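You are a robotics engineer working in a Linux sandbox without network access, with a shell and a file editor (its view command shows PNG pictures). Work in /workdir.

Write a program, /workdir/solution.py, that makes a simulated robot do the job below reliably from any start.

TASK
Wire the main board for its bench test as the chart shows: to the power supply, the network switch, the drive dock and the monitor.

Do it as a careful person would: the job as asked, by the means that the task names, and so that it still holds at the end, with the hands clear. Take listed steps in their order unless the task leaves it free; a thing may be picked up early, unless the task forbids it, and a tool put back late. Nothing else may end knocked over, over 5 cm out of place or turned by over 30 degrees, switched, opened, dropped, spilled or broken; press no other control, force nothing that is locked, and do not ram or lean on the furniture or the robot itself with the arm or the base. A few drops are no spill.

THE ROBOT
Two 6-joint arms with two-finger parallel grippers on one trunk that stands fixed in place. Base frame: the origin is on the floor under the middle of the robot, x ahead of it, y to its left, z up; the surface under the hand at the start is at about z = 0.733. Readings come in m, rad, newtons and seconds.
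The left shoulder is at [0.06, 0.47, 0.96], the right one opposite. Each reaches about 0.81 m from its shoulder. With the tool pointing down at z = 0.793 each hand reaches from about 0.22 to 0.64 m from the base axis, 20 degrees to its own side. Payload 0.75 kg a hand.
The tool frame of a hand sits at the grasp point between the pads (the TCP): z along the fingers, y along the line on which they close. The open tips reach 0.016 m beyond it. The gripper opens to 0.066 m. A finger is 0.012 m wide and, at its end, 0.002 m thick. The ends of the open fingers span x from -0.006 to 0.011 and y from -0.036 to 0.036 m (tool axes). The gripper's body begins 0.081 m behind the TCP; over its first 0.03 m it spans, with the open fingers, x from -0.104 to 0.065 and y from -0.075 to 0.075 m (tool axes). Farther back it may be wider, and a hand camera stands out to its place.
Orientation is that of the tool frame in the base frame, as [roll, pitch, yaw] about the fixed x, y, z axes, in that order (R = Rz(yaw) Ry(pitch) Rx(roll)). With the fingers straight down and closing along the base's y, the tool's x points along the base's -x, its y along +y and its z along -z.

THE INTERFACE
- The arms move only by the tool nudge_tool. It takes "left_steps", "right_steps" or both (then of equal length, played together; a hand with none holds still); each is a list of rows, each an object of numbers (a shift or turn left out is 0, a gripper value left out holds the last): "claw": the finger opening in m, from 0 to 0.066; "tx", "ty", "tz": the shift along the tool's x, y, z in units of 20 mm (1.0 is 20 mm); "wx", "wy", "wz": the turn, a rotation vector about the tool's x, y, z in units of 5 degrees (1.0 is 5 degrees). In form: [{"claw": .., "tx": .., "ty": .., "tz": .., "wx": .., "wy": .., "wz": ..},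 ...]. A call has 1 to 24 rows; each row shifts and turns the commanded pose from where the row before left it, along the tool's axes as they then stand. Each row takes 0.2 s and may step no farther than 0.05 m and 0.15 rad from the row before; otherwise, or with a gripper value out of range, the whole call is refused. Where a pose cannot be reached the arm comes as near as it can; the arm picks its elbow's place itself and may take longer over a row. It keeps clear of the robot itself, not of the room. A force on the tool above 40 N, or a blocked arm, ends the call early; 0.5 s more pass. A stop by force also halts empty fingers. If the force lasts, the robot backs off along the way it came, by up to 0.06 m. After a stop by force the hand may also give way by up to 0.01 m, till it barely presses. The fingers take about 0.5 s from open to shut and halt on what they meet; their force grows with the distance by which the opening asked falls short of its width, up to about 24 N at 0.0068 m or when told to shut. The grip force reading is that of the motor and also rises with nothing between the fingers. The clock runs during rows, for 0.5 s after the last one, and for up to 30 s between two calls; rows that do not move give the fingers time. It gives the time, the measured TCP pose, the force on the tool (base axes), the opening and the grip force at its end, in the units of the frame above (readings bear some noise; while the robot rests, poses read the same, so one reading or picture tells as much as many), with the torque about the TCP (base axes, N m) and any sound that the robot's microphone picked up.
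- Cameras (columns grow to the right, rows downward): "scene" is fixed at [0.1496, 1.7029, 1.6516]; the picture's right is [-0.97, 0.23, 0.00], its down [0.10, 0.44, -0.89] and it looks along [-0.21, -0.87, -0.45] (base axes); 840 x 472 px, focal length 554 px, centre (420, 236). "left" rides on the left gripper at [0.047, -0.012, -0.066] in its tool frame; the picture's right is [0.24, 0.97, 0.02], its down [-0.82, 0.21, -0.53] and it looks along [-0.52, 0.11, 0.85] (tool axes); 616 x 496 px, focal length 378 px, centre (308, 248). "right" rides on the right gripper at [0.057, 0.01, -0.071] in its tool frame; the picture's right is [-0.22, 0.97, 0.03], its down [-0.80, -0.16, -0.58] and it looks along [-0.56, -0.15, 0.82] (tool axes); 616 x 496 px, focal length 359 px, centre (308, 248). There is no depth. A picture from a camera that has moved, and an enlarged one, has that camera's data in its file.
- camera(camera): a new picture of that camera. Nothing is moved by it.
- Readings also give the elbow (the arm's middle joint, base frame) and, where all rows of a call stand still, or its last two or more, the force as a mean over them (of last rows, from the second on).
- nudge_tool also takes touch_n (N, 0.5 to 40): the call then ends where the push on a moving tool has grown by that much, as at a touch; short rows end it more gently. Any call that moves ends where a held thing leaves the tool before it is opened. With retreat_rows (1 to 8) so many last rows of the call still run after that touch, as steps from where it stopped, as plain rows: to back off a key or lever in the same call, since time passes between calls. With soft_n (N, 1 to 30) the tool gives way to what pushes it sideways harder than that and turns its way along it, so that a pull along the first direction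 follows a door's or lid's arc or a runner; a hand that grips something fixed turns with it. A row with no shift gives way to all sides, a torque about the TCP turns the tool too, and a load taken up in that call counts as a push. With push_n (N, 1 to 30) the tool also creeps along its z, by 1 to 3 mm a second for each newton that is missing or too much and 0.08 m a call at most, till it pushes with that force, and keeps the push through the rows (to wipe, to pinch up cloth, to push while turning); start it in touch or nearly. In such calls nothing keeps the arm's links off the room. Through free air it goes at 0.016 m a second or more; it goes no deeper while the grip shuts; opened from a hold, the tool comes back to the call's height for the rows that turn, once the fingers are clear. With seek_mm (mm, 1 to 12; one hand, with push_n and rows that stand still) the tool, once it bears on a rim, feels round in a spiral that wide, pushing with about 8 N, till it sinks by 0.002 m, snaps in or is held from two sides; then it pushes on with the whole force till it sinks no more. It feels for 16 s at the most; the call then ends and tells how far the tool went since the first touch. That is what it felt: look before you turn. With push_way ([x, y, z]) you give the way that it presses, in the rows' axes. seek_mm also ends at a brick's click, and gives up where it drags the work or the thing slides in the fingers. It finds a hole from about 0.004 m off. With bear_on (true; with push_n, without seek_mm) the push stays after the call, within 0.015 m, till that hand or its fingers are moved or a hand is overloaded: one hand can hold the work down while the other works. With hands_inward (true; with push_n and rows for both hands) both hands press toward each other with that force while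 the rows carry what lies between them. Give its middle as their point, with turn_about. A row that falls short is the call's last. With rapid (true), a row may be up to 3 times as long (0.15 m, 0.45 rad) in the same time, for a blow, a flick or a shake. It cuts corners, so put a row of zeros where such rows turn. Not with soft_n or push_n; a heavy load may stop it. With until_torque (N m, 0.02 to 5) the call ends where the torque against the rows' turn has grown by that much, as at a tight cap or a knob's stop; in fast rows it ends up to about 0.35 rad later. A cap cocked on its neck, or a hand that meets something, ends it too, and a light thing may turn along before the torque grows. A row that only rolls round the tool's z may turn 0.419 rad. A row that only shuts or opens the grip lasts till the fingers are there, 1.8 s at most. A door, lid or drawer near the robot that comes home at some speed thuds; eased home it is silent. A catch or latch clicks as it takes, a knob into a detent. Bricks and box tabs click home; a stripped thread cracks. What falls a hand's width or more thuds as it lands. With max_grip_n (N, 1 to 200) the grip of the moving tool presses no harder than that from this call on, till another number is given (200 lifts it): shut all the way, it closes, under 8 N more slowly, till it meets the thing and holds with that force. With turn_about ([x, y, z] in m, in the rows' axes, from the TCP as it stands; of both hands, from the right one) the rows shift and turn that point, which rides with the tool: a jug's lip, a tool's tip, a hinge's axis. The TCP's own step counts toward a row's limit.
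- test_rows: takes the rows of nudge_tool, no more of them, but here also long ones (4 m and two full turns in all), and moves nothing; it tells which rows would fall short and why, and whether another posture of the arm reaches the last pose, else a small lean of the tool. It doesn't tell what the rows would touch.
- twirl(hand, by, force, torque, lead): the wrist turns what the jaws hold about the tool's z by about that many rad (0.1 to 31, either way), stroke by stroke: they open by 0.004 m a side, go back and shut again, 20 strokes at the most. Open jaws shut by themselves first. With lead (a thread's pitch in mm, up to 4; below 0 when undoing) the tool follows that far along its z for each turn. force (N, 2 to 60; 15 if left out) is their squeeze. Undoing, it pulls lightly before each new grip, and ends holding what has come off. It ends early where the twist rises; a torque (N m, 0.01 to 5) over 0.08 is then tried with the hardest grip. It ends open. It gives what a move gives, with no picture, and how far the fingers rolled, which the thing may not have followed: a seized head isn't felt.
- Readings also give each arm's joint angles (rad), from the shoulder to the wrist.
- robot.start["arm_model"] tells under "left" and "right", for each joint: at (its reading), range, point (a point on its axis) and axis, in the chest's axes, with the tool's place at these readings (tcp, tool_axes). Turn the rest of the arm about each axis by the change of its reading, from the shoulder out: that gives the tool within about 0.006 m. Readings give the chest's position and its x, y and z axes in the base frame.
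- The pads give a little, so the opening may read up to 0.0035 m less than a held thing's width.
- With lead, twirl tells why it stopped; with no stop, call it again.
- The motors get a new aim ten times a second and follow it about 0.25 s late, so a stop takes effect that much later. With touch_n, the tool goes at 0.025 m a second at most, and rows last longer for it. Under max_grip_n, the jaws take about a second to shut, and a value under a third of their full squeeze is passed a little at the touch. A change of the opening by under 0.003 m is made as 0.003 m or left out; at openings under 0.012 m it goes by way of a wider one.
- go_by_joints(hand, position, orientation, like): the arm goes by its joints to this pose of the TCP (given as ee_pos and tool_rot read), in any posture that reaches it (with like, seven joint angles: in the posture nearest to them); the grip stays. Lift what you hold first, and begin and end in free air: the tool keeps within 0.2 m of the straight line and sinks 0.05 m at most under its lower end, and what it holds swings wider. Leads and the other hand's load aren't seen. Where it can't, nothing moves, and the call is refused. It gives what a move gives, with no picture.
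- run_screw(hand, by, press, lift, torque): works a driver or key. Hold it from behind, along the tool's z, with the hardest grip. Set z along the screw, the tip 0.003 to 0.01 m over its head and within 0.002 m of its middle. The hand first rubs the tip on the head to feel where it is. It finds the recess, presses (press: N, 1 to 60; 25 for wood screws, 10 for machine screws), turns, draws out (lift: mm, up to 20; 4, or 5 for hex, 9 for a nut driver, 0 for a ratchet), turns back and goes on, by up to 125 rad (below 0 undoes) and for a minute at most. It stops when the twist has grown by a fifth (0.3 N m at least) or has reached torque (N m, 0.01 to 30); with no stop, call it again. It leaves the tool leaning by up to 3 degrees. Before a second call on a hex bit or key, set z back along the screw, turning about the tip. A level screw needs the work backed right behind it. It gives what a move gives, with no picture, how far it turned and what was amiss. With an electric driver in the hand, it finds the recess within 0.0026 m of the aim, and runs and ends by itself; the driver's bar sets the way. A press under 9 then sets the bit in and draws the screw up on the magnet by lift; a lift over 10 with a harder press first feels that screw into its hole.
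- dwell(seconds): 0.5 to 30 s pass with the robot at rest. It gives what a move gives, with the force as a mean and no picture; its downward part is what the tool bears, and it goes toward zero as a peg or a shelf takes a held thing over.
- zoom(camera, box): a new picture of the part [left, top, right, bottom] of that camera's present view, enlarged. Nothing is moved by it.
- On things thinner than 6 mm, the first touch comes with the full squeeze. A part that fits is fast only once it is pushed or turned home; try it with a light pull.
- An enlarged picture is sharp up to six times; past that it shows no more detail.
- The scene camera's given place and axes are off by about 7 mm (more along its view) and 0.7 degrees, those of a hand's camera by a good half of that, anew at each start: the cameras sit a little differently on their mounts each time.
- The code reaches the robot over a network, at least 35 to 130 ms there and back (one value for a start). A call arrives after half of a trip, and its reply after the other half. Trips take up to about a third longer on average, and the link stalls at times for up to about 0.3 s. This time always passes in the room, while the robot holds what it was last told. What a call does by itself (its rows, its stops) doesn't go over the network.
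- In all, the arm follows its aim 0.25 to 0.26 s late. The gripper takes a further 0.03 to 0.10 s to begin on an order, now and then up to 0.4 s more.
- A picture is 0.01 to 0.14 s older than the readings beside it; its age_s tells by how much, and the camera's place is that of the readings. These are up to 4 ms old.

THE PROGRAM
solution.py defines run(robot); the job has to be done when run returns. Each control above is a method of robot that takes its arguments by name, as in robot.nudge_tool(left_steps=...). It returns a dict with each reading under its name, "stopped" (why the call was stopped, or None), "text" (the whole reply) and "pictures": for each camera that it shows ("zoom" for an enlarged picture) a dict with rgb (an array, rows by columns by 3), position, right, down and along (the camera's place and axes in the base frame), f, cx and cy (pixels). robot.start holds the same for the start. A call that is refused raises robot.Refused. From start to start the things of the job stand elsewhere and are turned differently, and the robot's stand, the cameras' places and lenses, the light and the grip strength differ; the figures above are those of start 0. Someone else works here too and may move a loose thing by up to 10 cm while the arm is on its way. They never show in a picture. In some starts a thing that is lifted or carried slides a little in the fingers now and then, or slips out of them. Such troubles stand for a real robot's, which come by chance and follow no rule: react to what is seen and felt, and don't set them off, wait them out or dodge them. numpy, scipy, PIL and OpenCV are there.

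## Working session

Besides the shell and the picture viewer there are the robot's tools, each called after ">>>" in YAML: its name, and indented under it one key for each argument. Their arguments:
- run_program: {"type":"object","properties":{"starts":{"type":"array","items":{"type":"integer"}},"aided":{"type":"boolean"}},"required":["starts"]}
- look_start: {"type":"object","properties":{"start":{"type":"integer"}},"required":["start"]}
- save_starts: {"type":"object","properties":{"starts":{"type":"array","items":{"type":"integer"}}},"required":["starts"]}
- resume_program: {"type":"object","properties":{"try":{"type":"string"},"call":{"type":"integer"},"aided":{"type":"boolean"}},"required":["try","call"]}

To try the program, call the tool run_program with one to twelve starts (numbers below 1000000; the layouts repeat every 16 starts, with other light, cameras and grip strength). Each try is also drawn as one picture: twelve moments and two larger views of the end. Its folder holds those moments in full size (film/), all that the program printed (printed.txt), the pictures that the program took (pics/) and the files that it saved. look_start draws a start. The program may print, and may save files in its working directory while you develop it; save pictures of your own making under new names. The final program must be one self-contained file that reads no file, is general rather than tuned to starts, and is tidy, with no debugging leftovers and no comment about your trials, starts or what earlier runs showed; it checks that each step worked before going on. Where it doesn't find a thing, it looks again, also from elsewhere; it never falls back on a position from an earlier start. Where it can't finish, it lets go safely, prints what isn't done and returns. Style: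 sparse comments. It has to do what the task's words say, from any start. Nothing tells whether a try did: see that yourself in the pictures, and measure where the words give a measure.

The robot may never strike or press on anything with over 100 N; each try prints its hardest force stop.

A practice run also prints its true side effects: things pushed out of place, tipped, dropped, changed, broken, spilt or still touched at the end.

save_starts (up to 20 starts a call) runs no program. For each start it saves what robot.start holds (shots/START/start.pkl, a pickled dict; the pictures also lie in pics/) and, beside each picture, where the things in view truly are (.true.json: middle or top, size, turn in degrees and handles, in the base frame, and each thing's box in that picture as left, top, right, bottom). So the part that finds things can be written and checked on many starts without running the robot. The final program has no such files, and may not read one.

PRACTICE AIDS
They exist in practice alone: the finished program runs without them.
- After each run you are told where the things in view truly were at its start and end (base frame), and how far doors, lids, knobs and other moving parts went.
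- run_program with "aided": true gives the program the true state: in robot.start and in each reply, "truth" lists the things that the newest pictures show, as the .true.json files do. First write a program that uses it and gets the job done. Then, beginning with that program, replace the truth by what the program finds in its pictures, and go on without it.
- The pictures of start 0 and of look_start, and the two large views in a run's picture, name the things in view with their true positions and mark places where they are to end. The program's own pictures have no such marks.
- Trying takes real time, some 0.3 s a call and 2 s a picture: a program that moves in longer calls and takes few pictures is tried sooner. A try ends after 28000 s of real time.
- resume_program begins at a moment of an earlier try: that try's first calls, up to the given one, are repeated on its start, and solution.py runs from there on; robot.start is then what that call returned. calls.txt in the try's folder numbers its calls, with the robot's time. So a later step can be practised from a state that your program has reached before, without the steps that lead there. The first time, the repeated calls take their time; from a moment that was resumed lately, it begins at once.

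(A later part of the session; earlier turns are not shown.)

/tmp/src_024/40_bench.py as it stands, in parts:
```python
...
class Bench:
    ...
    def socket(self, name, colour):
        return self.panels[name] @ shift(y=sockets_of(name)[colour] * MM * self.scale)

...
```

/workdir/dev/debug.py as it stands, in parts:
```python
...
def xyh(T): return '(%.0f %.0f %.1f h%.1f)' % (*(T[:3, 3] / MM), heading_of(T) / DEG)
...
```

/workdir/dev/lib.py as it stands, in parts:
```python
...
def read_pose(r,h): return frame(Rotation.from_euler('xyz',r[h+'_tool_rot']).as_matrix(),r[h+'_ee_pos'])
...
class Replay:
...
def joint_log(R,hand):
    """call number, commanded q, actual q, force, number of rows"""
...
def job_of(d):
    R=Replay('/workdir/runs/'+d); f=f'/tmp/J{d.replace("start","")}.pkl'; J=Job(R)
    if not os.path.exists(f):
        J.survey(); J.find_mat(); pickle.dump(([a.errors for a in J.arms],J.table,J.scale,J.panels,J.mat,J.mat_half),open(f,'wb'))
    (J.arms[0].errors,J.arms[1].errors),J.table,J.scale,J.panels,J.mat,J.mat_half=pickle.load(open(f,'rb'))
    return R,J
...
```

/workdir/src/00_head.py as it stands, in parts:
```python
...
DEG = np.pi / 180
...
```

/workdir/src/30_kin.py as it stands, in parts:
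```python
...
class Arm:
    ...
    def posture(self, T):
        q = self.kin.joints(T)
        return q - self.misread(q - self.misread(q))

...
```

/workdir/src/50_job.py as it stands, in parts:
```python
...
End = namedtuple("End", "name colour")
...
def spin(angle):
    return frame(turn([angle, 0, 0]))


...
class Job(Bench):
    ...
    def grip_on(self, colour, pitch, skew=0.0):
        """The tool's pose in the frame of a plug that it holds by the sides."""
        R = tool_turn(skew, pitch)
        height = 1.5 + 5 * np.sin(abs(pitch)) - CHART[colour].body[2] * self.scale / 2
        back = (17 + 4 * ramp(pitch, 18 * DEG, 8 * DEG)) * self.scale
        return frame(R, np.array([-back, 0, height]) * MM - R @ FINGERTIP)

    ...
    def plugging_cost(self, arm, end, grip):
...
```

```bash
cd /workdir && sed -n 451,885p src/50_job.py
```

```text
        self.fumbles[end] = 0
        return arm, place

    def carry(self, arm, goal):
        """Brings the held plug over a pose, above the leads that are already plugged in."""
        height = self.table + 0.078
        plug = arm.pose @ self.held
        if plug[2, 3] < height - 0.01:
            self.travel(arm, raised(plug, height - plug[2, 3]) @ shift(-0.015) @ inv(self.held))
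        self.travel(arm, raised(goal, max(0, height - goal[2, 3])) @ inv(self.held))

    def lay_down(self, arm, place):
        arm.move(raised(place, 0.012) @ inv(self.held), step=0.012, free=False)
        arm.settle(place @ inv(self.held), 1.5 * MM, 2)
        self.let_go(arm, 0.028 if self.gap(arm, arm.pose, arm.width + 0.028) > 0.002 else 0.011)

    def let_go(self, arm, play=0.011):
        arm.claw(min(OPEN, arm.width + play))
        self.carrier = None
        clear = raised(arm.pose @ shift(z=-0.012), 0.015)
        arm.move(clear, raised(clear @ shift(z=-0.02), max(0.02, self.table + 0.07 - clear[2, 3])), step=0.01)

    # ------------------------------------------------------------ holding a device

    def plan_hold(self, arm, end, busy):
        """A pose in which this arm presses the device down while the other one works at the poses busy."""
        name, sockets = end.name, sockets_of(end.name)
        if name == "board":
            spots = [(17, y, 54.5) for colour, y in sockets.items() if colour != end.colour]
            spots += [(48, y, 31) for y in (-108, -56, 0, 56, 108)]
        else:
            spots = [(x, y, PANELS[name].size[2]) for x in (20, 38) for y in (-30, 0, 30)]
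        options = []
        for (x, y, z), swing, pitch, roll in itertools.product(spots, (0, 20, -20, -40), (25, 40, 50, 60),
                                                               range(-135, 136, 45)):
            point = apply(self.panels[name], np.array([x, y, z - SOCKET_Z]) * MM * self.scale)
            out = point - arm.kin.shoulder
            R = tool_turn(np.arctan2(out[1], out[0]) + SIDE[arm.hand] * swing * DEG, pitch * DEG)
            R = R @ turn([0, 0, roll * DEG])
            T = frame(R, point - R @ FINGERTIP + abs(5 * MM * R[2, 0]) * UP)
            cost = arm.strain(raised(T, -0.015)) + arm.strain(raised(T, 0.04)) / 2
            options.append((cost + abs(y - sockets[end.colour]) / 40 + pitch / 40 + abs(roll) / 150 + (z < 40), T))
        for cost, T in sorted(options, key=lambda item: item[0]):
            if cost > 12:
                break
            body = arm.body(T, 0)
            body = body[np.linalg.norm(body - apply(T, FINGERTIP), axis=1) > 0.03]
            if self.clearance(body).min() > 0.004 and all(
                    self.gap_to_other(arm, raised(T, height), 0, pose) > 0.02 for pose in busy for height in (0, 0.03)):
                note("hold", cost, apply(inv(self.panels[name]) @ T, FINGERTIP) / MM, arm.posture(T))  #D
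                return T
        return None

    def hold(self, arm, name, T):
        arm.claw(0)
        self.travel(arm, raised(T, 0.03) @ shift(z=-0.06), 0.03)
        self.pressing = Hold(arm, T, levelled(self.panels[name]), 0.0)
        arm.move(raised(T, 0.03))
        arm.settle(raised(T, 0.008), 2 * MM, 2)
        force = 0.0
        for _ in range(14):
            height = arm.pose[2, 3] - T[2, 3] - 0.004
            more = arm.bear(raised(T, height), -force * UP, -UP)
            if more is None or height < -0.016 or force + more > 22:
                break
            force = max(0, force + more)
        note("  pressing", force, more, mmdeg(offset(T, arm.pose)), arm.force)  #D
        self.pressing = self.pressing._replace(pose=raised(T, height), force=force)

    def keep_holding(self, name):
        """Takes the holding hand along if the device has slid. False if it cannot stay on its spot."""
        arm, T, before, force = self.pressing
        panel, tip = levelled(self.panels[name]), apply(T, FINGERTIP)
        drift = (apply(panel @ inv(before), tip) - tip)[:2]
        if norm(drift) > 0.002:
            T = shift(*drift) @ T
            self.pressing = Hold(arm, T, panel, force)
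            if arm.bear(T, -force * UP, -UP) is None:
                return False
            note("  brace", (arm.pose - T)[:3, 3] / MM, arm.force)  #D
        return norm((arm.pose - T)[:2, 3]) < 0.01

    def end_hold(self):
        if self.pressing:
            (arm, T, *_), self.pressing = self.pressing, None
            arm.move(raised(T, 0.03), raised(T, 0.03) @ shift(z=-0.06), step=0.012)
            with suppress(Setback):
                self.rest(arm)

    # ------------------------------------------------------------ plugging in

    def lookouts(self, arm, end):
        """Poses for the held plug, in front of its socket, from which much of the panel is seen; the best first."""
        socket, options, chosen = levelled(self.socket(*end)), [], []
        for back, side, up in itertools.product((40, 55, 70), range(-45, 46, 15), (20, 34, 48, 60)):
            plug = socket @ shift(-back * MM, side * MM, up * MM)
            y = apply(inv(socket), self.marks_in_sight(arm, end, plug, inv(self.held)))[:, 2, 1] / MM
            worth = min(len(y), 16) + min(y.max(initial=0), 45) / 10 + min(-y.min(initial=0), 45) / 10
            options.append((arm.strain(plug @ inv(self.held)) + abs(side) / 20 + abs(up - 34) / 15 - worth, plug))
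        for _, plug in sorted(options, key=lambda item: item[0]):
            if all(apart(plug, other) > 0.025 for other in chosen):
                chosen.append(plug)
        return chosen[:3]

    def approach(self, arm, end):
        """Brings the plug in front of its socket and measures where the device stands now."""
        for goal in self.lookouts(arm, end):
            if apart(goal, arm.pose @ self.held) > 0.06:
                self.carry(arm, goal)
            if apart(goal, arm.pose @ self.held) > 0.008:
                self.tow(arm, [goal @ inv(self.held)])
            note("  lookout", mmdeg(self.seat(arm, end))[:3], len(self.marks_in_sight(arm, end, arm.pose @ self.held, inv(self.held))))  #D
            view = arm.look()
            self.measure_held(view, end.colour)
            if self.measure_panel(view, end.name):
                self.tow(arm, [levelled(self.socket(*end)) @ shift(-0.045, 0, 0.02) @ inv(self.held)])
                return
        raise Setback(f"the {end.name} is no longer where it was")

    def seat(self, arm, end):
        """Where the held plug stands against its place at home in the socket."""
        return offset(levelled(self.socket(*end)), arm.pose @ self.held)

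    def tip_of(self, end):
        return CHART[end.colour].tip * MM * self.scale

    def line_up(self, arm, end, gaps):
        tip = self.tip_of(end)
        for k in range(14):
            gap = gaps.pop(0) if gaps else 0.004 - 0.0012 * (k % 2)
            start = arm.pose
            if not arm.move(levelled(self.socket(*end)) @ shift(-tip - gap) @ inv(self.held), step=0.007):
                break
            view = self.close_up(arm, end)
            if not self.follow_panel(view, end.name, (arm.pose - start)[:2, 3] * (gap < 0.02 and not k), 1):
                self.measure_panel(view, end.name)
            if gap > 0.01:
                self.measure_held(view, end.colour)
            else:
                now = self.see_held(view, end.colour, SLIDING, True)
                if now is None or apart(now, self.held) > 0.002:
                    note("  moved in hand", self.quality, now is None or mmdeg(offset(self.held, now)))  #D
                    gaps = [0.011]
            miss = offset(levelled(self.socket(*end)), arm.pose @ self.held @ shift(tip))
            note("  line", self.quality, self.marks, mmdeg(miss))  #D
            lined_up = miss[0] > -0.006 and abs(miss[1:3]).max() < 1.2 * MM and norm(miss[3:]) < 2 * DEG
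            if (lined_up and not gaps) or miss[0] > 1.5 * MM:
                return
        raise Setback("the plug could not be lined up")

    def lean(self, arm, end, aim, force, way, **manner):
        """One step with the plug at its socket. Returns the force that was lacking and the plug's new depth."""
        start, depth = arm.pose @ self.held, self.seat(arm, end)[0]
        more = arm.bear(aim @ shift(depth) @ inv(self.held), force, way, **manner)
        view = self.close_up(arm, end)
        along = (arm.pose @ self.held - start)[:2, 3]
        if self.follow_panel(view, end.name, along, 3):
            self.unseen = 0.0
        else:
            self.unseen += norm(along)
            if not self.pressing and depth > -0.005:
                self.panels[end.name] = shift(*along) @ self.panels[end.name]
        if self.unseen > 0.04:
            raise Setback(f"the {end.name} is out of sight")
        now = self.see_held(view, end.colour, SLIDING, True)
        slip = 0 if now is None else offset(self.held, now)[0]
        note("  %s %.0f" % ("f" if way @ aim[:3, 0] > 0.99 else "pull", force @ way + (more or 0)),  #D
             (aim[:3, :3].T @ arm.force).round().astype(int), self.quality, self.marks,  #D
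             mmdeg(self.seat(arm, end))[[0, 1, 2, 4, 5]],  #D
             "dev", mmdeg(offset(self.homes[end.name], self.panels[end.name]))[[0, 1, 5]],  #D
             "slip", slip / MM, "side", force @ aim[:3, 1])  #D
        return more, self.seat(arm, end)[0] + slip * (norm(force) > 14)

    def centring(self, arm, end, force, across):
        """Builds up the force across the socket that moves a plug stuck in its mouth to the middle."""
        miss, most = self.seat(arm, end)[1:3], np.array([min(4, 1 + 0.4 * force), 3])
        return np.clip(0.85 * across - 0.3 * most * np.sign(miss) * ramp(abs(miss), 0.1 * MM, 0.8 * MM), -most, most)

    def enter(self, arm, end):
        """Feels the tip into the socket with a light push. False if it stays on the rim."""
        tip, first = self.tip_of(end), levelled(self.socket(*end))
        force, across, self.unseen = 0.0, np.zeros(2), 0.0
        for _ in range(11):
            socket = levelled(self.socket(*end))
            x, y, z = self.seat(arm, end)[:3] + (tip, 0, 0)
            if abs(y) > 3 * MM or abs(z) > 3.5 * MM:
                return False
            if x > 2.2 * MM or apart(first, socket) > 0.005:
                break
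            if x > -0.8 * MM:
                force, across = force + 0.8, self.centring(arm, end, force, across)
            onward = 1.5 * MM * (ramp(abs(y), 0.8 * MM, 0.3 * MM) if force > 1 else 1)
            aim, push = socket @ shift(max(onward / 2, 0.6 * MM - x)), socket[:3, :3] @ (force, *across)
            if self.lean(arm, end, aim, push, socket[:3, 0], onward=onward)[0] is None:
                break
        x, y = self.seat(arm, end)[:2]
        return x + tip > 1.2 * MM and abs(y) < 1.2 * MM

    def steering(self, name, force):
        """How hard, up to 1, a sliding device's socket has to go left for its back to meet the rail squarely."""
        back, free = offset(self.mat, self.panels[name] @ shift(0.125)), ramp(force, 13, 9)
        outside = np.sign(back[1]) * ramp(abs(back[1]) - self.mat_half, -0.055, -0.025)
        askew = back[5] / DEG + 20 * free * outside
        return np.sign(askew) * ramp(abs(askew) - 5 * free, 3, 10)

    def push_home(self, arm, end):
        """Pushes until the plug snaps in, following the device if it slides. False if it jams in the mouth."""
        tip, first = self.tip_of(end), levelled(self.socket(*end))
        force, across, step, stuck, snapped, sliding = 2.0, np.zeros(2), 0.0015, 0, False, False
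        for _ in range(170):
            if self.pressing and not self.keep_holding(end.name):
                note("  ! hold lost")  #D
                arm.relax()
                self.end_hold()
                force = 6.0
            socket, start = levelled(self.socket(*end)), arm.pose @ self.held
            self.trails[end.name].append(levelled(self.panels[end.name]))
            sliding |= apart(first, socket) > 0.004 and not self.pressing and end.name != "board"
            steer = self.steering(end.name, force) if sliding and not snapped else 0
            aim = socket @ upright((step * (1 - 0.9 * abs(steer)), 0.004 * steer, 0), -0.033 * steer)
            push = socket[:3, :3] @ (force, across[0] + (0.8 + 0.15 * force) * steer, across[1])
            wiggles = [3 * UP, -3 * UP] if stuck > 0.5 and force > 7 and not snapped else []
            more, depth = self.lean(arm, end, aim, push, socket[:3, 0], wiggles=wiggles)
            if snapped or (depth > -0.8 * MM and force > 24):
                return True
            snapped = "snap" in arm.reply["text"] + arm.other.reply["text"]
            if more is None or force + more > 38 or self.gap(arm, arm.pose, arm.width, end.name) < -0.004:
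                break
            if depth + tip < MOUTH + MM and abs(self.seat(arm, end)[1]) > 2.5 * MM or depth + tip < MOUTH and force > 20:
                return False
            progress = apart(start, arm.pose @ self.held)
            stuck = ramp(progress, 1.2 * MM, 0.4 * MM)
            force = max(1.5, force + 0.8 * more + 1.6 * stuck)
            across = self.centring(arm, end, force, across) if stuck > 0.5 and depth + tip < MOUTH + MM else across / 2
            step = min(1.5 * progress + 0.5 * MM, 5 * MM)
        if not snapped and depth < -1.1 * MM:
            raise Setback("the plug did not go home")
        return True

    def astray(self, name, panel):
        """How far a device is from where it stood; 1 is out of place."""
        d = offset(self.homes[name] @ shift(0.065), panel @ shift(0.065))
        return max(norm(d[:2]) / 0.05, abs(d[5]) / (30 * DEG))

    def worst_reach(self, end):
        """The cost of the hardest socket still free on this end's device, should it slide a little farther."""
        grips = [(arm, shift(0.008), pitch * DEG) for arm in self.arms for pitch in (20, 30, 40)]
        return max((min(self.best_spin(arm, other, T @ self.grip_on(other.colour, pitch))[0] for arm, T, pitch in grips)
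                    for other in set(ENDS) - self.plugged - {end} if other.name == end.name), default=0)

    def draw_back(self, arm, end):
        """Brings a device that has slid too far back along its trail, by a light pull. False if the plug came loose."""
        name, trail, force, stuck = end.name, self.trails[end.name], 0.0, 0
        to_socket = inv(self.panels[name]) @ self.socket(*end)
        for _ in range(110 * (self.astray(name, self.panels[name]) > 0.8 or self.worst_reach(end) > 6)):
            panel = levelled(self.panels[name])
            while len(trail) > 1 and (norm(offset(panel @ to_socket, trail[-1] @ to_socket)[:2]) < 0.015
                                      or self.astray(name, trail[-1]) > self.astray(name, panel)):
                trail.pop()
            d = offset(panel @ to_socket, trail[-1] @ to_socket) * (1, 1, 0, 0, 0, 1)
            if norm(d[:3]) < 0.005 or (self.astray(name, panel) < 0.6 and self.worst_reach(end) < 3):
                break
            way = panel[:3, :3] @ d[:3] / norm(d[:3])
            step = np.clip(d * 0.004 / norm(d[:3]), -0.035, 0.035)
            more, depth = self.lean(arm, end, moved(panel @ to_socket, step), force * way, way)
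            if "pop" in arm.reply["text"] or depth < -3 * MM:
                return False
            stuck += force == 12 and apart(panel @ to_socket, self.socket(*end)) < 0.7 * MM
            if more is None or stuck > 2:
                break
            force = np.clip(force + 0.8 * more, 0, 12)
        return True

    def plug_in(self, arm, end):
        ajar = self.ajar.pop(end, None)
        started = ajar is not None and norm(turn_of(ajar)) < 6 * DEG
        if ajar is None:
            self.held = self.held @ spin(-self.best_spin(arm, end, inv(self.held))[1])
            self.approach(arm, end)
        busy = [self.socket(*end) @ shift(x) @ inv(self.held) for x in (-0.035, 0.008)] + [arm.pose]
        hold = self.plan_hold(arm.other, end, busy)
        if hold is not None:
            self.hold(arm.other, end.name, hold)
        for k in range(5):
            if k or not started:
                self.line_up(arm, end, [0.011] if k else [0.025, 0.011])
                started = self.enter(arm, end)
            if started and self.push_home(arm, end):
                break
            arm.relax()
        else:
            raise Setback("the plug met the rim of its socket")
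        arm.relax()
        self.end_hold()
        if not self.draw_back(arm, end) and not self.push_home(arm, end):
            raise Setback("the plug came out again")
        self.plugged.add(end)
        self.loose.pop(end, None)
        arm.relax()
        self.let_go(arm)

    # ------------------------------------------------------------ the order of work

    def put_away(self, end):
        """After a setback: leaves the held plug in its socket or lays it down, and clears both hands."""
        if arm := self.carrier:
            arm.relax()
            self.end_hold()
            plug, seat = arm.pose @ self.held, self.seat(arm, end)
            if seat[0] + self.tip_of(end) > MOUTH and norm(seat[1:3]) < 8 * MM:
                self.ajar[end] = shift(seat[0])
                self.let_go(arm)
            elif arm.width > 0.004 and plug[2, 3] > self.table + 0.02:
                if self.clearance(plug[:3, 3]) < 0.025:
                    arm.move(plug @ shift(-0.03) @ inv(self.held), step=0.005, free=False)
                    plug = arm.pose @ self.held
                self.held = unspun(self.held)
                places = [self.lying(end.colour, apply(plug, (-back, side, 0)), heading_of(plug))
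                          for back in (0, 0.03, 0.06) for side in (0, 0.025, -0.025, 0.05, -0.05)]
                before = self.loose.get(end, plug)
                plug = min(places, key=lambda T: self.crowding(end, T, self.plugged) + 40 * apart(T, plug)
                           + 30 * apart(T, before) + min(arm.strain(T @ inv(self.held)), 20))
                arm.move(raised(plug, 0.06) @ inv(self.held), step=0.012, free=False)
                self.lay_down(arm, plug)
            else:
                self.let_go(arm)
            self.loose[end] = self.lying(end.colour, plug[:3, 3], heading_of(plug))
        self.end_hold()
        for arm in self.arms:
            if arm.pose[2, 3] < self.table + 0.07:
                arm.move(raised(arm.pose, self.table + 0.09 - arm.pose[2, 3]), step=0.012)

    def attempt(self, end):
        blockers = [other for other, T in self.loose.items() if other != end and other not in self.ajar
                    and self.shifted[other] < 3 and self.in_the_way(end, T) > 0.4]
        clearing = bool(blockers) and end not in self.ajar
        end = blockers[0] if clearing else end
        (self.shifted if clearing else self.tries)[end] += 1
        note("=====", "clear" if clearing else "", *end)  #D
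        try:
            for arm in self.arms:
                self.rest(arm)
            if self.tries[end] > 1 and not clearing and self.inspect(end):
                return
            if end in self.ajar:
                plug = levelled(self.socket(*end)) @ self.ajar[end]
                grasp, place = self.choose(end, self.plans_to_plug(end, plug))
                self.hover(grasp, plug)
                self.measure_panel(grasp.arm.look(), end.name)
                self.close_on(grasp, end.colour, levelled(self.socket(*end)) @ self.ajar[end])
                arm = grasp.arm
                self.measure_held(self.close_up(arm, end), end.colour)
            else:
                arm, place = self.pick(end, self.plans_to_clear if clearing else self.plans_to_plug)
            if place is None:
                self.plug_in(arm, end)
            else:
                self.carry(arm, place)
                self.lay_down(arm, place)
                self.loose[end] = place
                self.shifted[end] += not clearing
        except (Setback, self.refused):
            note("SETBACK", traceback.format_exc().splitlines()[-1].split(": ", 1)[-1])  #D
            self.put_away(end)

    def inspect(self, end):
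        """Looks where the device stands and what is in its socket. True if the plug is home."""
        arm = self.nearer_arm(self.socket(*end)[:3, 3])
        for k, swing in enumerate(np.array([0, -22, 0, 22]) * SIDE[arm.hand] * DEG):
            if k == 2:
                self.find_panel(arm, end.name)
            socket = self.socket(*end)
            view = self.overlook(arm, apply(socket, (-0.01, 0, 0)), heading_of(socket) + swing, 12 * DEG, 0.2)
            if self.measure_panel(view, end.name):
                break
        else:
            raise Setback(f"the {end.name} was not seen")
        socket, mat = levelled(self.socket(*end)), self.mat_colour(view)
        view = arm.look(around(socket, (-55, 5), (-20, 20), (0, -15)))
        home = self.in_view(view, socket)

        def best_fit(guesses, slack, rear_only):
            T, quality = max((fit_plug(view, end.colour, guess, slack, rear_only=rear_only) for guess in guesses),
                             key=lambda fit: fit[1])
            note("inspect", *end, quality, mmdeg(offset(socket, self.in_room(view, T))))  #D
            return inv(socket) @ self.in_room(view, T) if quality > 0.45 else None

        self.plugged.discard(end)
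        self.ajar.pop(end, None)
        straight = best_fit([home @ shift(x) for x in (0, -0.005, -0.01)], (3, 1, 0.05, 0.1, 0.05, 2), True)
        if straight is not None and straight[0, 3] > -2 * MM:
            self.plugged.add(end)
            self.loose.pop(end, None)
            return True
        poses = [home @ frame(turn([0, -droop * DEG, swing * DEG])) @ shift(-x * MM) for x, droop, swing
                 in itertools.product(range(2, CHART[end.colour].tip, 2), range(0, 26, 5), range(-20, 21, 4))]
        drooping = best_cover(view, end.colour, colour_masks(view, mat)[end.colour], poses, 0)[1]
        for T in (straight, best_fit([drooping], (2, 1, 0.5, 2, 3, 3), False)):
            if T is not None:
                self.ajar[end] = T
        return False

    def work(self):
        if not self.survey():
            raise Setback("not found: " + ", ".join(sorted(set(PANELS) - set(self.panels))))
        self.find_mat()
        self.homes = dict(self.panels)
        self.trails = {name: [T @ shift(-0.025), T] for name, T in self.panels.items()}
        for colour in CHART:
            self.allot(colour, self.loose_plugs(self.views, colour)[0])
        for limit in (5, 7, 9):
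            while end := self.next_end(limit):
                self.attempt(end)
            for end in sorted(self.plugged | set(self.ajar), key=lambda end: self.socket(*end)[1, 3]):
                try:
                    self.inspect(end)
                except Setback as setback:
                    print(f"Not checked: the {end.colour} plug at the {end.name}, because {setback}.")
            if len(self.plugged) == len(ENDS):
                break


def run(robot):
    job = Job(robot)
    try:
        job.work()
    except (Setback, robot.Refused) as trouble:
        print("Stopped:", trouble)
    for arm in job.arms:
        with suppress(Setback, robot.Refused):
            job.rest(arm)
    for end in ENDS:
        if end not in job.plugged:
            print(f"Not done: the {end.colour} lead is not plugged into the {end.name}.")
    note("PLUGGED", len(job.plugged), dict(job.tries).values())  #D
```

```bash
cd /workdir && cat dev/s.py dev/r.sh dev/calls.py dev/lib.py | head -150; python3 dev/s.py 027_start32 027_start33 027_start34 027_start35 027_start36 027_start44 | grep -n -i -E "red|start" | cut -c1-200
```

```text
#!/usr/bin/env python3
# one line per attempt
import sys,re
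for d in sys.argv[1:]:
    print('##',d); out=[]; cur=None; insp=[]
    def flush():
        global cur
        if cur: print(' '.join(f'{k}:{v}' if k not in('h','plan','end') else str(v) for k,v in cur.items() if (k,v) not in (('lk',1),('line',3),('line',4),('!',' snap')) and not (k=='i' and float(v.split('/')[0])<.3)).replace('SETBACK ',''))
        cur=None
    for l in open(f'/workdir/runs/{d}/notes.txt'):
        l=' '.join(l.split()).replace('[ ','[').replace(' ]',']'); w=l.split()
        if len(w)<2: continue
        k=w[1]
        if k=='=====': flush(); cur={'h':w[0]+' '+'-'.join(w[2:])}
        elif k=='inspect' and cur and 'plan' not in cur and 'end' not in cur and 'home' not in cur:
            cur['i']=f'{w[4]}/{w[5][1:]}'
            if float(w[4])>.45 and float(w[5][1:])>-2: cur['home']=1
        elif k=='inspect': flush(); insp.append(f'{w[3][0]}{w[2][:2]} {w[4]} {w[5][1:]}')
        elif k in('PLUGGED','cpu') or not w[0].isdigit() or k=='Traceback': flush(); k=='cpu' or print(l[:150])
        elif cur is None:
            if k in('!','found','REFUSED'): print(l[:100])
        elif k=='plan': cur['plan']=w[2][0].upper()+w[6][:-3]+'/'+w[4][:-1]+('>' if 'place' in l else '')
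        elif k in('red','yellow','blue','white'): cur['lk']=cur.get('lk',0)+1
        elif k=='line': cur['line']=cur.get('line',0)+1
        elif k in('f','pull'):
            n=int(cur.get(k,'0x').split('x')[0])+1; g=re.findall(r'\[([^\]]*)\]',l)
            cur[k]=f"{n}x{w[2]}N d{g[1].split()[0]} dev[{' '.join('%.0f'%float(x) for x in g[2].split())}]"
        elif k=='pressing': cur['hold']=w[2][:-3]
        elif k=='found': cur['found']=' '.join(w[3:6])
        elif k=='moved': cur['moved']=cur.get('moved',0)+1
        elif k=='!': cur['!']=cur.get('!','')+l.split('!')[1].replace(' heard:','')[:45]
        elif k in('SETBACK','REFUSED'): cur['end']=cur.get('end','')+f'@{w[0]} '+' '.join(w[1:])[:70]
    flush(); print(' | '.join(insp[-9:]))
#!/bin/bash
tr -s ' ' < /workdir/runs/$1/notes.txt | sed 's/\[ /[/g; s/ \]/]/g' | awk -v a=$2 -v b=$3 '$1>=a&&$1<=b' | cut -c1-${4:-110}
import pickle,sys,numpy as np
st,calls,tr=pickle.load(open(f'/workdir/runs/{sys.argv[1]}/log.pkl','rb'))
for k in range(int(sys.argv[2]),int(sys.argv[3])+1):
    n,kw,r=calls[k-1]
    if n in('camera','zoom'): continue
    h='left' if 'left_steps' in kw or kw.get('hand')=='left' else 'right'
    rows=kw.get(h+'_steps',[])
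    s=np.sum([[x.get(a,0)*20 for a in('tx','ty','tz')] for x in rows],axis=0) if rows else ''
    ex=[l for l in r.get('text','').split('\n') if l.strip() and not l.startswith(('time','left_','right_','chest','stops so far'))]
    print(k,n[:5],h[0],len(rows),np.round(s).astype(int) if rows else '',rows[0].get('claw','') if rows else '',(np.array(r[h+'_ee_pos'])*1e3).round().astype(int),np.round(r[h+'_force']).astype(int),'w%.1f'%(r[h+'_gripper_width']*1e3),' | '.join(ex)[:int(sys.argv[4]) if len(sys.argv)>4 else 60])
import glob,pickle,sys,time
for f in sorted(glob.glob('/workdir/src/*.py')): exec(compile(open(f).read(),f,'exec'))
from show import grid,picfiles
np.set_printoptions(precision=3, suppress=True, linewidth=200)
NAMES={'bench power supply':'supply','network switch':'switch','drive dock':'dock','test monitor':'monitor','main board test rig':'board'}
def truth_of(L):
    D={};PL={}
    for e in L:
        T=e[4]
        if isinstance(T,dict): T=T['things']
        for t in T or []:
            if t['name'] in NAMES: D[NAMES[t['name']]]=t
            if t['name'].endswith('plug'): PL[tuple(t['centre'])]=t
    return D,list(PL.values())
def plot(series,out='v/a.png',W=1400,H=130):
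    ims=[]
    for name,curves in series:
        im=np.full((H,W,3),255,np.uint8); curves=[np.asarray(c,float) for c in curves]
        lo=min(c.min() for c in curves); hi=max(c.max() for c in curves)+1e-9
        Y=lambda v:(H-8-(v-lo)/(hi-lo)*(H-16))
        if lo<0<hi: cv2.line(im,(0,int(Y(0))),(W,int(Y(0))),(200,200,200))
        for c,col in zip(curves,[(200,0,0),(0,0,220),(0,150,0),(200,120,0)]):
            pts=np.c_[np.linspace(2,W-2,len(c)),Y(c)].astype(np.int32); cv2.polylines(im,[pts],False,col,1,cv2.LINE_AA)
            for p in pts: cv2.circle(im,tuple(p),2,col,-1)
        cv2.putText(im,f'{name} {lo:.2f}..{hi:.2f}',(5,14),0,.45,(0,0,0)); im[-1]=0
        ims.append(im)
    grid(ims,1,out)
def read_pose(r,h): return frame(Rotation.from_euler('xyz',r[h+'_tool_rot']).as_matrix(),r[h+'_ee_pos'])
from PIL import Image
import os
if 'run' not in globals(): run=None
exec(open('/workdir/dev/debug.py').read())
class Replay:
    offline=True
    class Refused(Exception): pass
    class End(BaseException): pass
    def __init__(s,d,stop=None):
        s.d=d; s.start,s.calls,s.trace=pickle.load(open(d+'/log.pkl','rb')); s.files=picfiles(d); s.k=0; s.stop=stop or len(s.calls)
    def reply(s,k):
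        name,kw,r=s.calls[k]; r=dict(r)
        if 'refused' in r: raise s.Refused(r['refused'])
        r['pictures']={c:dict(p,rgb=np.array(Image.open(s.files[k+1]).convert('RGB'))) for c,p in r.get('pictures',{}).items()}
        return r
    def __getattr__(s,name):
        def call(**kw):
            if s.k>=s.stop or s.calls[s.k][0]!=name: raise s.End(s.k)
            s.k+=1; return s.reply(s.k-1)
        return call
    def truth(s,k):
        for j in range(k-1,-1,-1):
            t=s.calls[j][2].get('truth')
            if t: return t['things'] if isinstance(t,dict) else t
LAY=pickle.load(open('/workdir/dev/lay.pkl','rb'))
def surveyed(d):
    R=Replay(d); B=Bench(R); B.survey(); return R,B
def view_at(R,B,k):
    name,kw,_=R.calls[k-1]; arm=B.arms[kw['camera']=='right']
    return arm.picture(R.reply(k-1),'zoom' if name=='zoom' else kw['camera'])
def flip(im): return np.ascontiguousarray(np.clip(im,0,255).astype(np.uint8)[::-1,::-1])
def joint_log(R,hand):
    """call number, commanded q, actual q, force, number of rows"""
    arm=Arm(R,hand); cmd=None; out=[]
    for k,(n,kw,r) in enumerate(R.calls):
        if 'refused' in r: continue
        if n=='go_by_joints' and kw['hand']==hand: cmd=frame(Rotation.from_euler('xyz',kw['orientation']).as_matrix(),kw['position'])
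        elif n=='nudge_tool' and hand+'_steps' in kw and cmd is not None:
            for row in kw[hand+'_steps']: cmd=moved(cmd,np.array([row.get(a,0) for a in('tx','ty','tz','wx','wy','wz')])*np.repeat([.02,5*DEG],3))
        else: continue
        if r.get('stopped'): cmd=None; continue
        arm.take(r); out.append((k+1,arm.kin.joints(cmd),arm.q,arm.force,len(kw.get(hand+'_steps',[])),np.array(r[hand+'_wrist_torque'])))
    return arm,out
def job_of(d):
    R=Replay('/workdir/runs/'+d); f=f'/tmp/J{d.replace("start","")}.pkl'; J=Job(R)
    if not os.path.exists(f):
        J.survey(); J.find_mat(); pickle.dump(([a.errors for a in J.arms],J.table,J.scale,J.panels,J.mat,J.mat_half),open(f,'wb'))
    (J.arms[0].errors,J.arms[1].errors),J.table,J.scale,J.panels,J.mat,J.mat_half=pickle.load(open(f,'rb'))
    return R,J
def width_at(R,a,k): return [c[2][a.hand+'_gripper_width'] for c in R.calls[:k] if a.hand+'_gripper_width' in c[2]][-1]
def true_panel(R,J,name,k):
    for j in range(k-1,-1,-1):
        for t in R.calls[j][2].get('truth') or []:
            if NAMES.get(t['name'])==name:
                return J.standing(upright(t['centre'],(t['yaw']+90)*DEG)@shift(-0.065*J.scale+0.0045*(name=='supply')))
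def seen_at(R,J,k):
    a=J.arms[R.calls[k-1][1]['camera']=='right']; a.width=width_at(R,a,k); return view_at(R,J,k)
1:## 027_start32
2:36 supply-red L25/0.8 line:6 f:13x10N d1. dev[8 1 0]
10:623 board-red lk:3 L35/4.5 !: left hand out of reach, approached as far as @684 the arm was stopped on its way
11:692 board-red L35/2.3 !: left hand out of reach, approached as far as @746 the arm was stopped on its way
12:754 board-red L40/2.4 @798 the plug is not seen in the fingers
13:806 board-red L40/2.4 @851 the plug is not seen in the fingers
14:859 board-red L35/2.3 !: left hand out of reach, approached as far as @911 the arm was stopped on its way
18:1181 board-red L15/6.4 hold:20 f:31x28N d3. dev[14 -1 7]
21:## 027_start33
24:314 supply-red L30/0.4 f:82x22N d-3.3 dev[82 -59 34] pull:1x0N d-3.3 dev[79 -60 34] @547 the plug came out again
25:550 supply-red i:0.98/0.5 home:1
28:718 board-red L40/2.1 @805 a lead is caught
29:812 board-red L40/3.9 @893 a lead is caught
30:900 board-red L30/5.3 hold:21 line:7 f:15x14N d0.1 dev[-25 0 7]
36:## 027_start34
42:464 board-red L35/1.0 @500 a lead is caught
43:507 board-red L35/1.0 @561 a lead is caught
44:568 board-red L35/1.0 @626 a lead is caught
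45:633 supply-red lk:2 L25/0.7 f:64x20N d3.5 dev[88 -55 39] pull:15x4N d2.5 dev[29 -32 18]
50:1210 board-red L35/3.1 @1327 a lead is caught
51:1334 board-red L35/1.0 @1385 a lead is caught
52:1419 board-red L15/4.1 hold:19 f:21x14N d4. dev[-3 5 -4]
55:## 027_start35
60:497 board-red lk:3 L40/1.7 @548 a lead is caught
61:555 board-red L40/1.7 !: left hand out of reach, approached as far as @590 the arm was stopped on its way
62:597 board-red L40/1.7 @633 a lead is caught
63:640 supply-red L15/2.8 f:17x5N d-5. dev[32 5 -1] @745 the supply is out of sight
64:748 supply-red i:1.00/-3.5 L15/5.3 f:19x20N d9. dev[75 -9 6] !: snap stopped in row 1 (left hand): the force on t pull:16x5N d8.7 dev[30 3 1]
65:837 board-red L40/2.5 hold:20 line:15 @1010 the plug met the rim of its socket
66:1020 board-red L40/1.7 @1061 a lead is caught
70:1327 board-red L40/3.8 @1368 a lead is caught
71:1375 board-red L40/1.7 @1413 a lead is caught
72:1446 board-red L20/4.0 @1490 a lead is caught
73:1497 board-red L35/4.0 @1536 a lead is caught
76:## 027_start36
80:333 board-red L35/2.3 !: left hand out of reach, approached as far as @372 the arm was stopped on its way
81:380 board-red R35/1.5 f:23x13N d-0. dev[-7 5 -7] pull:11x6N d-0.1 dev[-22 -2 -1]
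82:496 supply-red L25/0.5 !: left hand out of reach, approached as far as @547 the arm was stopped on its way
83:554 supply-red L25/0.5 !: left hand out of reach, approached as far as @605 the arm was stopped on its way
84:612 supply-red L25/0.5 @666 a lead is caught
86:740 supply-red L25/0.5 !: left hand out of reach, approached as far as @794 the arm was stopped on its way
87:801 supply-red L25/0.5 @856 a lead is caught
91:1236 supply-red L35/1.9 @1276 a lead is caught
92:1283 supply-red L20/1.1 !: left hand out of reach, approached as far as @1332 the arm was stopped on its way
93:1366 supply-red L20/1.1 !: left hand out of reach, approached as far as @1421 the plug could not be lined up
94:1429 supply-red L20/1.1 !: left hand out of reach, approached as far as @1480 the arm was stopped on its way
97:## 027_start44
100:314 supply-red L25/1.2 @383 the supply is no longer where it was
101:392 supply-red L25/1.2 @446 a lead is caught
102:453 supply-red L30/1.2 @502 a lead is caught
104:625 supply-red L35/1.7 @664 a lead is caught
105:671 supply-red L25/1.1 @749 the supply is no longer where it was
106:759 clear-board-red L20/2.5>
108:865 board-red L25/2.4 @908 a lead is caught
109:917 board-red L25/2.4 @965 a lead is caught
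110:973 board-red L25/2.4 @1021 a lead is caught
111:1029 board-red L30/3.5 !: left hand out of reach, approached as far as @1073 the arm was stopped on its way
112:1082 board-red L25/2.4 @1130 a lead is caught
116:1362 board-red L20/5.1 !: left hand out of reach, approached as far as @1405 the arm was stopped on its way
117:1412 supply-red lk:7 L20/1.5 f:30x13N d1. dev[52 24 -15] pull:10x3N d0.3 dev[26 28 -13]
118:1583 board-red L25/4.3 !: left hand out of reach, approached as far as @1652 the arm was stopped on its way
119:1686 board-red L10/6.6 hold:21 f:17x10N d1.5 dev[3 6 11]
```

```bash
cd /workdir && dev/r.sh 027_start36 496 554; cat > dev/t.py <<'E'
exec(open('lib.py').read())
d,a,b=sys.argv[1],int(sys.argv[2]),int(sys.argv[3])
R=Replay('/workdir/runs/'+d)
arm,L=joint_log(R,'left')
for k,qc,q,f,n,t in L:
    if a<=k<=b:
        r=R.calls[k-1][2]
        print(k,n,qc.round(2),np.delete(r['left_joint angles'],2).round(2),f.round().astype(int))
E
cd dev && python3 t.py 027_start36 515 548
```

```text
496 ===== supply red
500 red [('0.55', '(452 215 751.2 h39.2)')]
500 plan left cost 0.55 pitch 25.00 open 23.70 
504 lying 1.00 [-0.1 0.3 0. 0. -1.1 -0.5]
507 lying 1.00 [0.4 0.4 -0.1 -0. -0.7 0.2]
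510 down [0.3 0.1 -0.1 -0.1 0. 0.2]
511 width -1.70
513 in hand 0.98 [0.2 0.3 0. -0. -0.5 0.2]
532 tow [2.4 -2.39 -0.3] [5.65 -3.53 0.47]
533 tow [2.28 -3.23 -1.67] [6.84 -4.38 -0.55]
534 tow [4.44 -1.48 -0.81] [0.57 -0.81 -4.17]
537 lookout [-40.9 -42.7 25.3] 0
538 in hand 1.00 [-0.5 -0.1 0.4 -0. 0.1 -0.7]
540 tow [0.55 3.41 -4.75] [2.61 -1.05 10.24]
540 lookout [-42.9 -46. 52.5] 17
541 in hand 0.92 [0.4 -0. -0.2 -0. -0.3 0.4]
541 panel 17 [0.9 0.7 -0.4 0.1 -0. -0.]
542 tow [2.15 5.18 -3.76] [-5.5 4.06 -4.73]
543 tow [-0.26 3.06 -6.33] [-3.35 9.24 -8.49]
547 ! left hand out of reach, approached as far as the arm can: row 9 (row 9: joint 6 at its end (1 is at the 
547 SETBACK the arm was stopped on its way
554 ===== supply red
515 2 [ 0.82  0.51  1.66 -0.52  1.    1.86] [ 0.81  0.55  1.67 -0.52  1.    1.87] [ 1 -1 -6]
516 2 [ 0.83  0.49  1.65 -0.5   1.04  1.85] [ 0.82  0.52  1.67 -0.5   1.03  1.85] [ 1 -1 -5]
517 2 [ 0.84  0.51  1.68 -0.57  1.    1.94] [ 0.83  0.52  1.68 -0.56  1.    1.93] [0 0 3]
518 2 [ 0.85  0.51  1.69 -0.63  0.97  2.02] [ 0.85  0.52  1.7  -0.62  0.97  2.02] [ 1 -1  2]
519 2 [ 0.85  0.52  1.71 -0.69  0.94  2.1 ] [ 0.85  0.52  1.71 -0.68  0.95  2.1 ] [-1  2  1]
520 2 [ 0.86  0.52  1.72 -0.75  0.92  2.19] [ 0.86  0.52  1.72 -0.74  0.92  2.18] [ 1 -2  2]
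521 2 [ 0.86  0.52  1.73 -0.81  0.89  2.27] [ 0.86  0.52  1.73 -0.8   0.89  2.26] [ 1 -2  3]
522 2 [ 0.86  0.52  1.75 -0.87  0.86  2.35] [ 0.86  0.53  1.75 -0.86  0.87  2.35] [ 0 -1  2]
523 2 [ 0.87  0.53  1.76 -0.93  0.83  2.44] [ 0.87  0.53  1.76 -0.92  0.84  2.43] [ 0 -1  2]
524 2 [ 0.86  0.53  1.77 -0.99  0.81  2.52] [ 0.86  0.53  1.77 -0.98  0.81  2.52] [ 1 -1  2]
525 2 [ 0.86  0.53  1.78 -1.05  0.78  2.6 ] [ 0.86  0.54  1.78 -1.03  0.78  2.59] [ 1 -2  2]
526 2 [ 0.85  0.53  1.79 -1.11  0.75  2.69] [ 0.85  0.54  1.79 -1.1   0.75  2.68] [0 0 2]
527 2 [ 0.85  0.54  1.8  -1.17  0.73  2.77] [ 0.85  0.54  1.8  -1.15  0.73  2.76] [ 0 -1  2]
528 2 [ 0.84  0.54  1.81 -1.23  0.7   2.85] [ 0.84  0.55  1.81 -1.22  0.7   2.84] [ 0 -1  3]
529 2 [ 0.83  0.54  1.82 -1.29  0.67  2.94] [ 0.83  0.55  1.82 -1.28  0.67  2.93] [ 1 -2  4]
530 2 [ 0.82  0.55  1.82 -1.35  0.64  3.02] [ 0.83  0.55  1.82 -1.34  0.65  3.01] [ 0 -1  3]
531 2 [ 0.81  0.55  1.83 -1.41  0.62  3.1 ] [ 0.81  0.56  1.83 -1.37  0.62  3.06] [-3  3  2]
532 3 [ 0.8   0.56  1.83 -1.47  0.59  3.19] [ 0.81  0.56  1.82 -1.37  0.6   3.06] [-4  5  3]
533 5 [ 0.79  0.56  1.83 -1.53  0.56  3.27] [ 0.79  0.56  1.8  -1.35  0.58  3.06] [-5  3  3]
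534 2 [ 0.8   0.56  1.81 -1.42  0.58  3.13] [ 0.8   0.56  1.79 -1.27  0.6   2.96] [-3  5  2]
535 5 [ 0.79  0.57  1.82 -1.47  0.57  3.2 ] [ 0.8   0.58  1.79 -1.33  0.6   3.04] [0 0 2]
536 5 [ 0.79  0.58  1.82 -1.53  0.57  3.27] [ 0.79  0.58  1.79 -1.35  0.58  3.06] [ 0 -2  2]
537 6 [ 0.79  0.6   1.83 -1.59  0.56  3.34] [ 0.8   0.59  1.78 -1.35  0.58  3.06] [-2  2  2]
539 2 [ 0.79  0.53  1.8  -1.41  0.58  3.13] [ 0.8   0.57  1.76 -1.22  0.62  2.9 ] [ 1  0 -5]
540 7 [ 0.79  0.51  1.82 -1.46  0.58  3.2 ] [ 0.8   0.54  1.76 -1.25  0.61  2.96] [ 5 -6 -4]
542 2 [ 0.81  0.5   1.8  -1.33  0.61  3.04] [ 0.82  0.54  1.75 -1.16  0.65  2.83] [ 4 -4 -6]
543 6 [ 0.81  0.5   1.84 -1.39  0.61  3.12] [ 0.82  0.53  1.78 -1.2   0.66  2.9 ] [ 5 -6 -5]
544 7 [ 0.81  0.5   1.88 -1.46  0.6   3.2 ] [ 0.82  0.52  1.82 -1.26  0.64  2.97] [ 4 -5 -4]
545 7 [ 0.82  0.5   1.91 -1.52  0.6   3.29] [ 0.83  0.52  1.87 -1.33  0.62  3.05] [ 5 -6 -5]
546 7 [ 0.82  0.49  1.95 -1.59  0.6   3.37] [ 0.83  0.51  1.88 -1.32  0.63  3.04] [ 4 -6 -4]
547 9 [ 0.82  0.51  1.98 -1.66  0.59  3.45] [ 0.83  0.51  1.91 -1.33  0.62  3.06] [ 2 -4 -2]
548 1 [ 0.83  0.51  1.98 -1.66  0.59  3.45] [ 0.83  0.51  1.91 -1.33  0.61  3.06] [ 1 -1 -2]
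```

```bash
cd /workdir/dev && cat > t2.py <<'E'
exec(open('lib.py').read())
R,J=job_of('027_start36')
a=J.arms[0]; end=End('supply','red')
print({n:xyh(T) for n,T in J.panels.items()})
for p in (15,25,35):
  g=J.grip_on('red',p*DEG)
  for ang in (0,-15,-30,-45):
    T=J.socket(*end)@spin(ang*DEG)@g
    print(p,ang,J.plugging_cost(a,end,spin(ang*DEG)@g),a.posture(T).round(2),T[:3,2].round(2))
for k in (511,515,530,537,547):
    for j in range(k,0,-1):
        r=R.calls[j-1][2]
        if 'left_ee_pos' in r: break
    print(k,read_pose(r,'left')[:3].round(2).tolist())
E
python3 t2.py; grep -n "spin\|unspun" /tmp/src_024/50_job.py
```

```text
{'board': '(543 -103 788.7 h0.1)', 'dock': '(533 -299 788.7 h-2.6)', 'monitor': '(520 -442 788.7 h1.4)', 'switch': '(529 105 788.7 h2.7)', 'supply': '(507 227 788.7 h52.0)'}
15 0 1.4848688928978544 [ 0.62  0.73  1.38 -0.28  1.08  1.73] [ 0.16  0.2  -0.97]
15 -15 2.4805274316489228 [ 0.62  0.59  1.66 -0.4   0.69  1.92] [ 0.36  0.05 -0.93]
15 -30 5.736392465882009 [ 0.61  0.52  1.89 -0.89  0.34  2.47] [ 0.54 -0.09 -0.84]
15 -45 inf [ 0.61  0.53  2.07 -2.34  0.37  3.97] [ 0.7  -0.22 -0.68]
25 0 0.4392972024922943 [ 0.69  0.75  1.38 -0.47  1.12  1.9 ] [ 0.26  0.33 -0.91]
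25 -15 0.9120785269434678 [ 0.69  0.62  1.65 -0.66  0.78  2.19] [ 0.44  0.19 -0.88]
25 -30 0.9664487591276886 [ 0.7   0.56  1.87 -1.15  0.54  2.78] [ 0.62  0.05 -0.78]
25 -45 inf [ 0.7   0.56  2.03 -1.95  0.55  3.67] [ 0.77 -0.06 -0.64]
35 0 0.8966794682247891 [ 0.75  0.79  1.37 -0.65  1.19  2.04] [ 0.35  0.45 -0.82]
35 -15 3.9715257521941947 [ 0.76  0.68  1.61 -0.85  0.92  2.39] [ 0.52  0.32 -0.79]
35 -30 0.3810346008222125 [ 0.77  0.62  1.81 -1.23  0.75  2.9 ] [ 0.68  0.2  -0.71]
35 -45 inf [ 0.79  0.63  1.96 -1.72  0.75  3.54] [ 0.81  0.1  -0.58]
511 [[-0.66, -0.68, 0.3, 0.44], [-0.62, 0.73, 0.29, 0.21], [-0.42, 0.01, -0.91, 0.76]]
515 [[-0.67, -0.68, 0.3, 0.43], [-0.62, 0.73, 0.3, 0.2], [-0.42, 0.01, -0.91, 0.82]]
530 [[-0.28, -0.61, 0.74, 0.49], [-0.88, 0.48, 0.07, 0.18], [-0.39, -0.63, -0.67, 0.83]]
537 [[-0.28, -0.63, 0.73, 0.5], [-0.9, 0.43, 0.03, 0.17], [-0.33, -0.65, -0.68, 0.82]]
547 [[-0.28, -0.65, 0.71, 0.47], [-0.89, 0.45, 0.06, 0.19], [-0.36, -0.61, -0.7, 0.83]]
36:def spin(angle):
40:def unspun(held):
42:    return held @ spin(np.arctan2(held[1, 2], held[1, 1]))
219:        guess = unspun(self.held) if colour == "red" else self.held
300:    def best_spin(self, arm, end, grip):
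303:        return min((self.plugging_cost(arm, end, spin(angle) @ grip) + 5 * abs(angle), angle) for angle in angles)
317:        plans = [(g.cost + self.best_spin(g.arm, end, g.squared)[0], g, None) for g in grasps]
321:            finals = [(self.best_spin(arm, end, grip)[0], arm, grip) for arm, grip in finals]
659:        return max((min(self.best_spin(arm, other, T @ self.grip_on(other.colour, pitch))[0] for arm, T, pitch in grips)
688:            self.held = self.held @ spin(-self.best_spin(arm, end, inv(self.held))[1])
727:                self.held = unspun(self.held)
```

```bash
cd /workdir && grep -n "self.gap(" src/50_job.py | cut -c1-170; grep -n -A5 "def gap(" /tmp/src_024/50_job.py /tmp/src_018/50_job.py | cut -c1-170
```

```text
82:            gaps = [min(self.gap(arm, T, arm.width), self.gap_to_other(arm, T, arm.width))
125:            if not (far and arm.strain(T) > 4) and self.gap(arm, T, opening) > 0.02:
282:                gap = min(self.gap(arm, raised(T, height), opening) for height in (0, 0.02, 0.04))
291:        if cost == np.inf or (gap := self.gap(arm, socket @ grip, opening)) < 0.001:
294:        if_it_slides = min(arm.strain(last), 8) + 8 * ramp(self.gap(arm, last, opening, end.name), 0.008, 0)
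407:            gap = min(self.gap(arm, pose, 0.026) for pose in (T, raised(T, 0.03), goal))
465:        self.let_go(arm, 0.028 if self.gap(arm, arm.pose, arm.width + 0.028) > 0.002 else 0.011)
677:            if more is None or force + more > 38 or self.gap(arm, arm.pose, arm.width, end.name) < -0.004:
/tmp/src_024/50_job.py:68:    def gap(self, arm, T, opening, without=None):
/tmp/src_024/50_job.py-69-        body = arm.body(T, opening)
/tmp/src_024/50_job.py-70-        if arm is self.carrier:
/tmp/src_024/50_job.py-71-            body = np.vstack([body, around(T @ self.held, (12, -40), (-8, 8), (-6,))])
/tmp/src_024/50_job.py-72-        return min(self.clearance(body, without).min(), self.clearance(arm.forearm(T), without).min() - 0.035)
/tmp/src_024/50_job.py-73-
--
/tmp/src_018/50_job.py:64:    def gap(self, arm, T, opening):
/tmp/src_018/50_job.py-65-        body = arm.body(T, opening)
/tmp/src_018/50_job.py-66-        if arm is self.carrier:
/tmp/src_018/50_job.py-67-            body = np.vstack([body, around(T @ self.held, (12, -40), (-8, 8), (-6,))])
/tmp/src_018/50_job.py-68-        return min(self.clearance(body).min(), self.clearance(arm.forearm(T)).min() - 0.035)
/tmp/src_018/50_job.py-69-
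```

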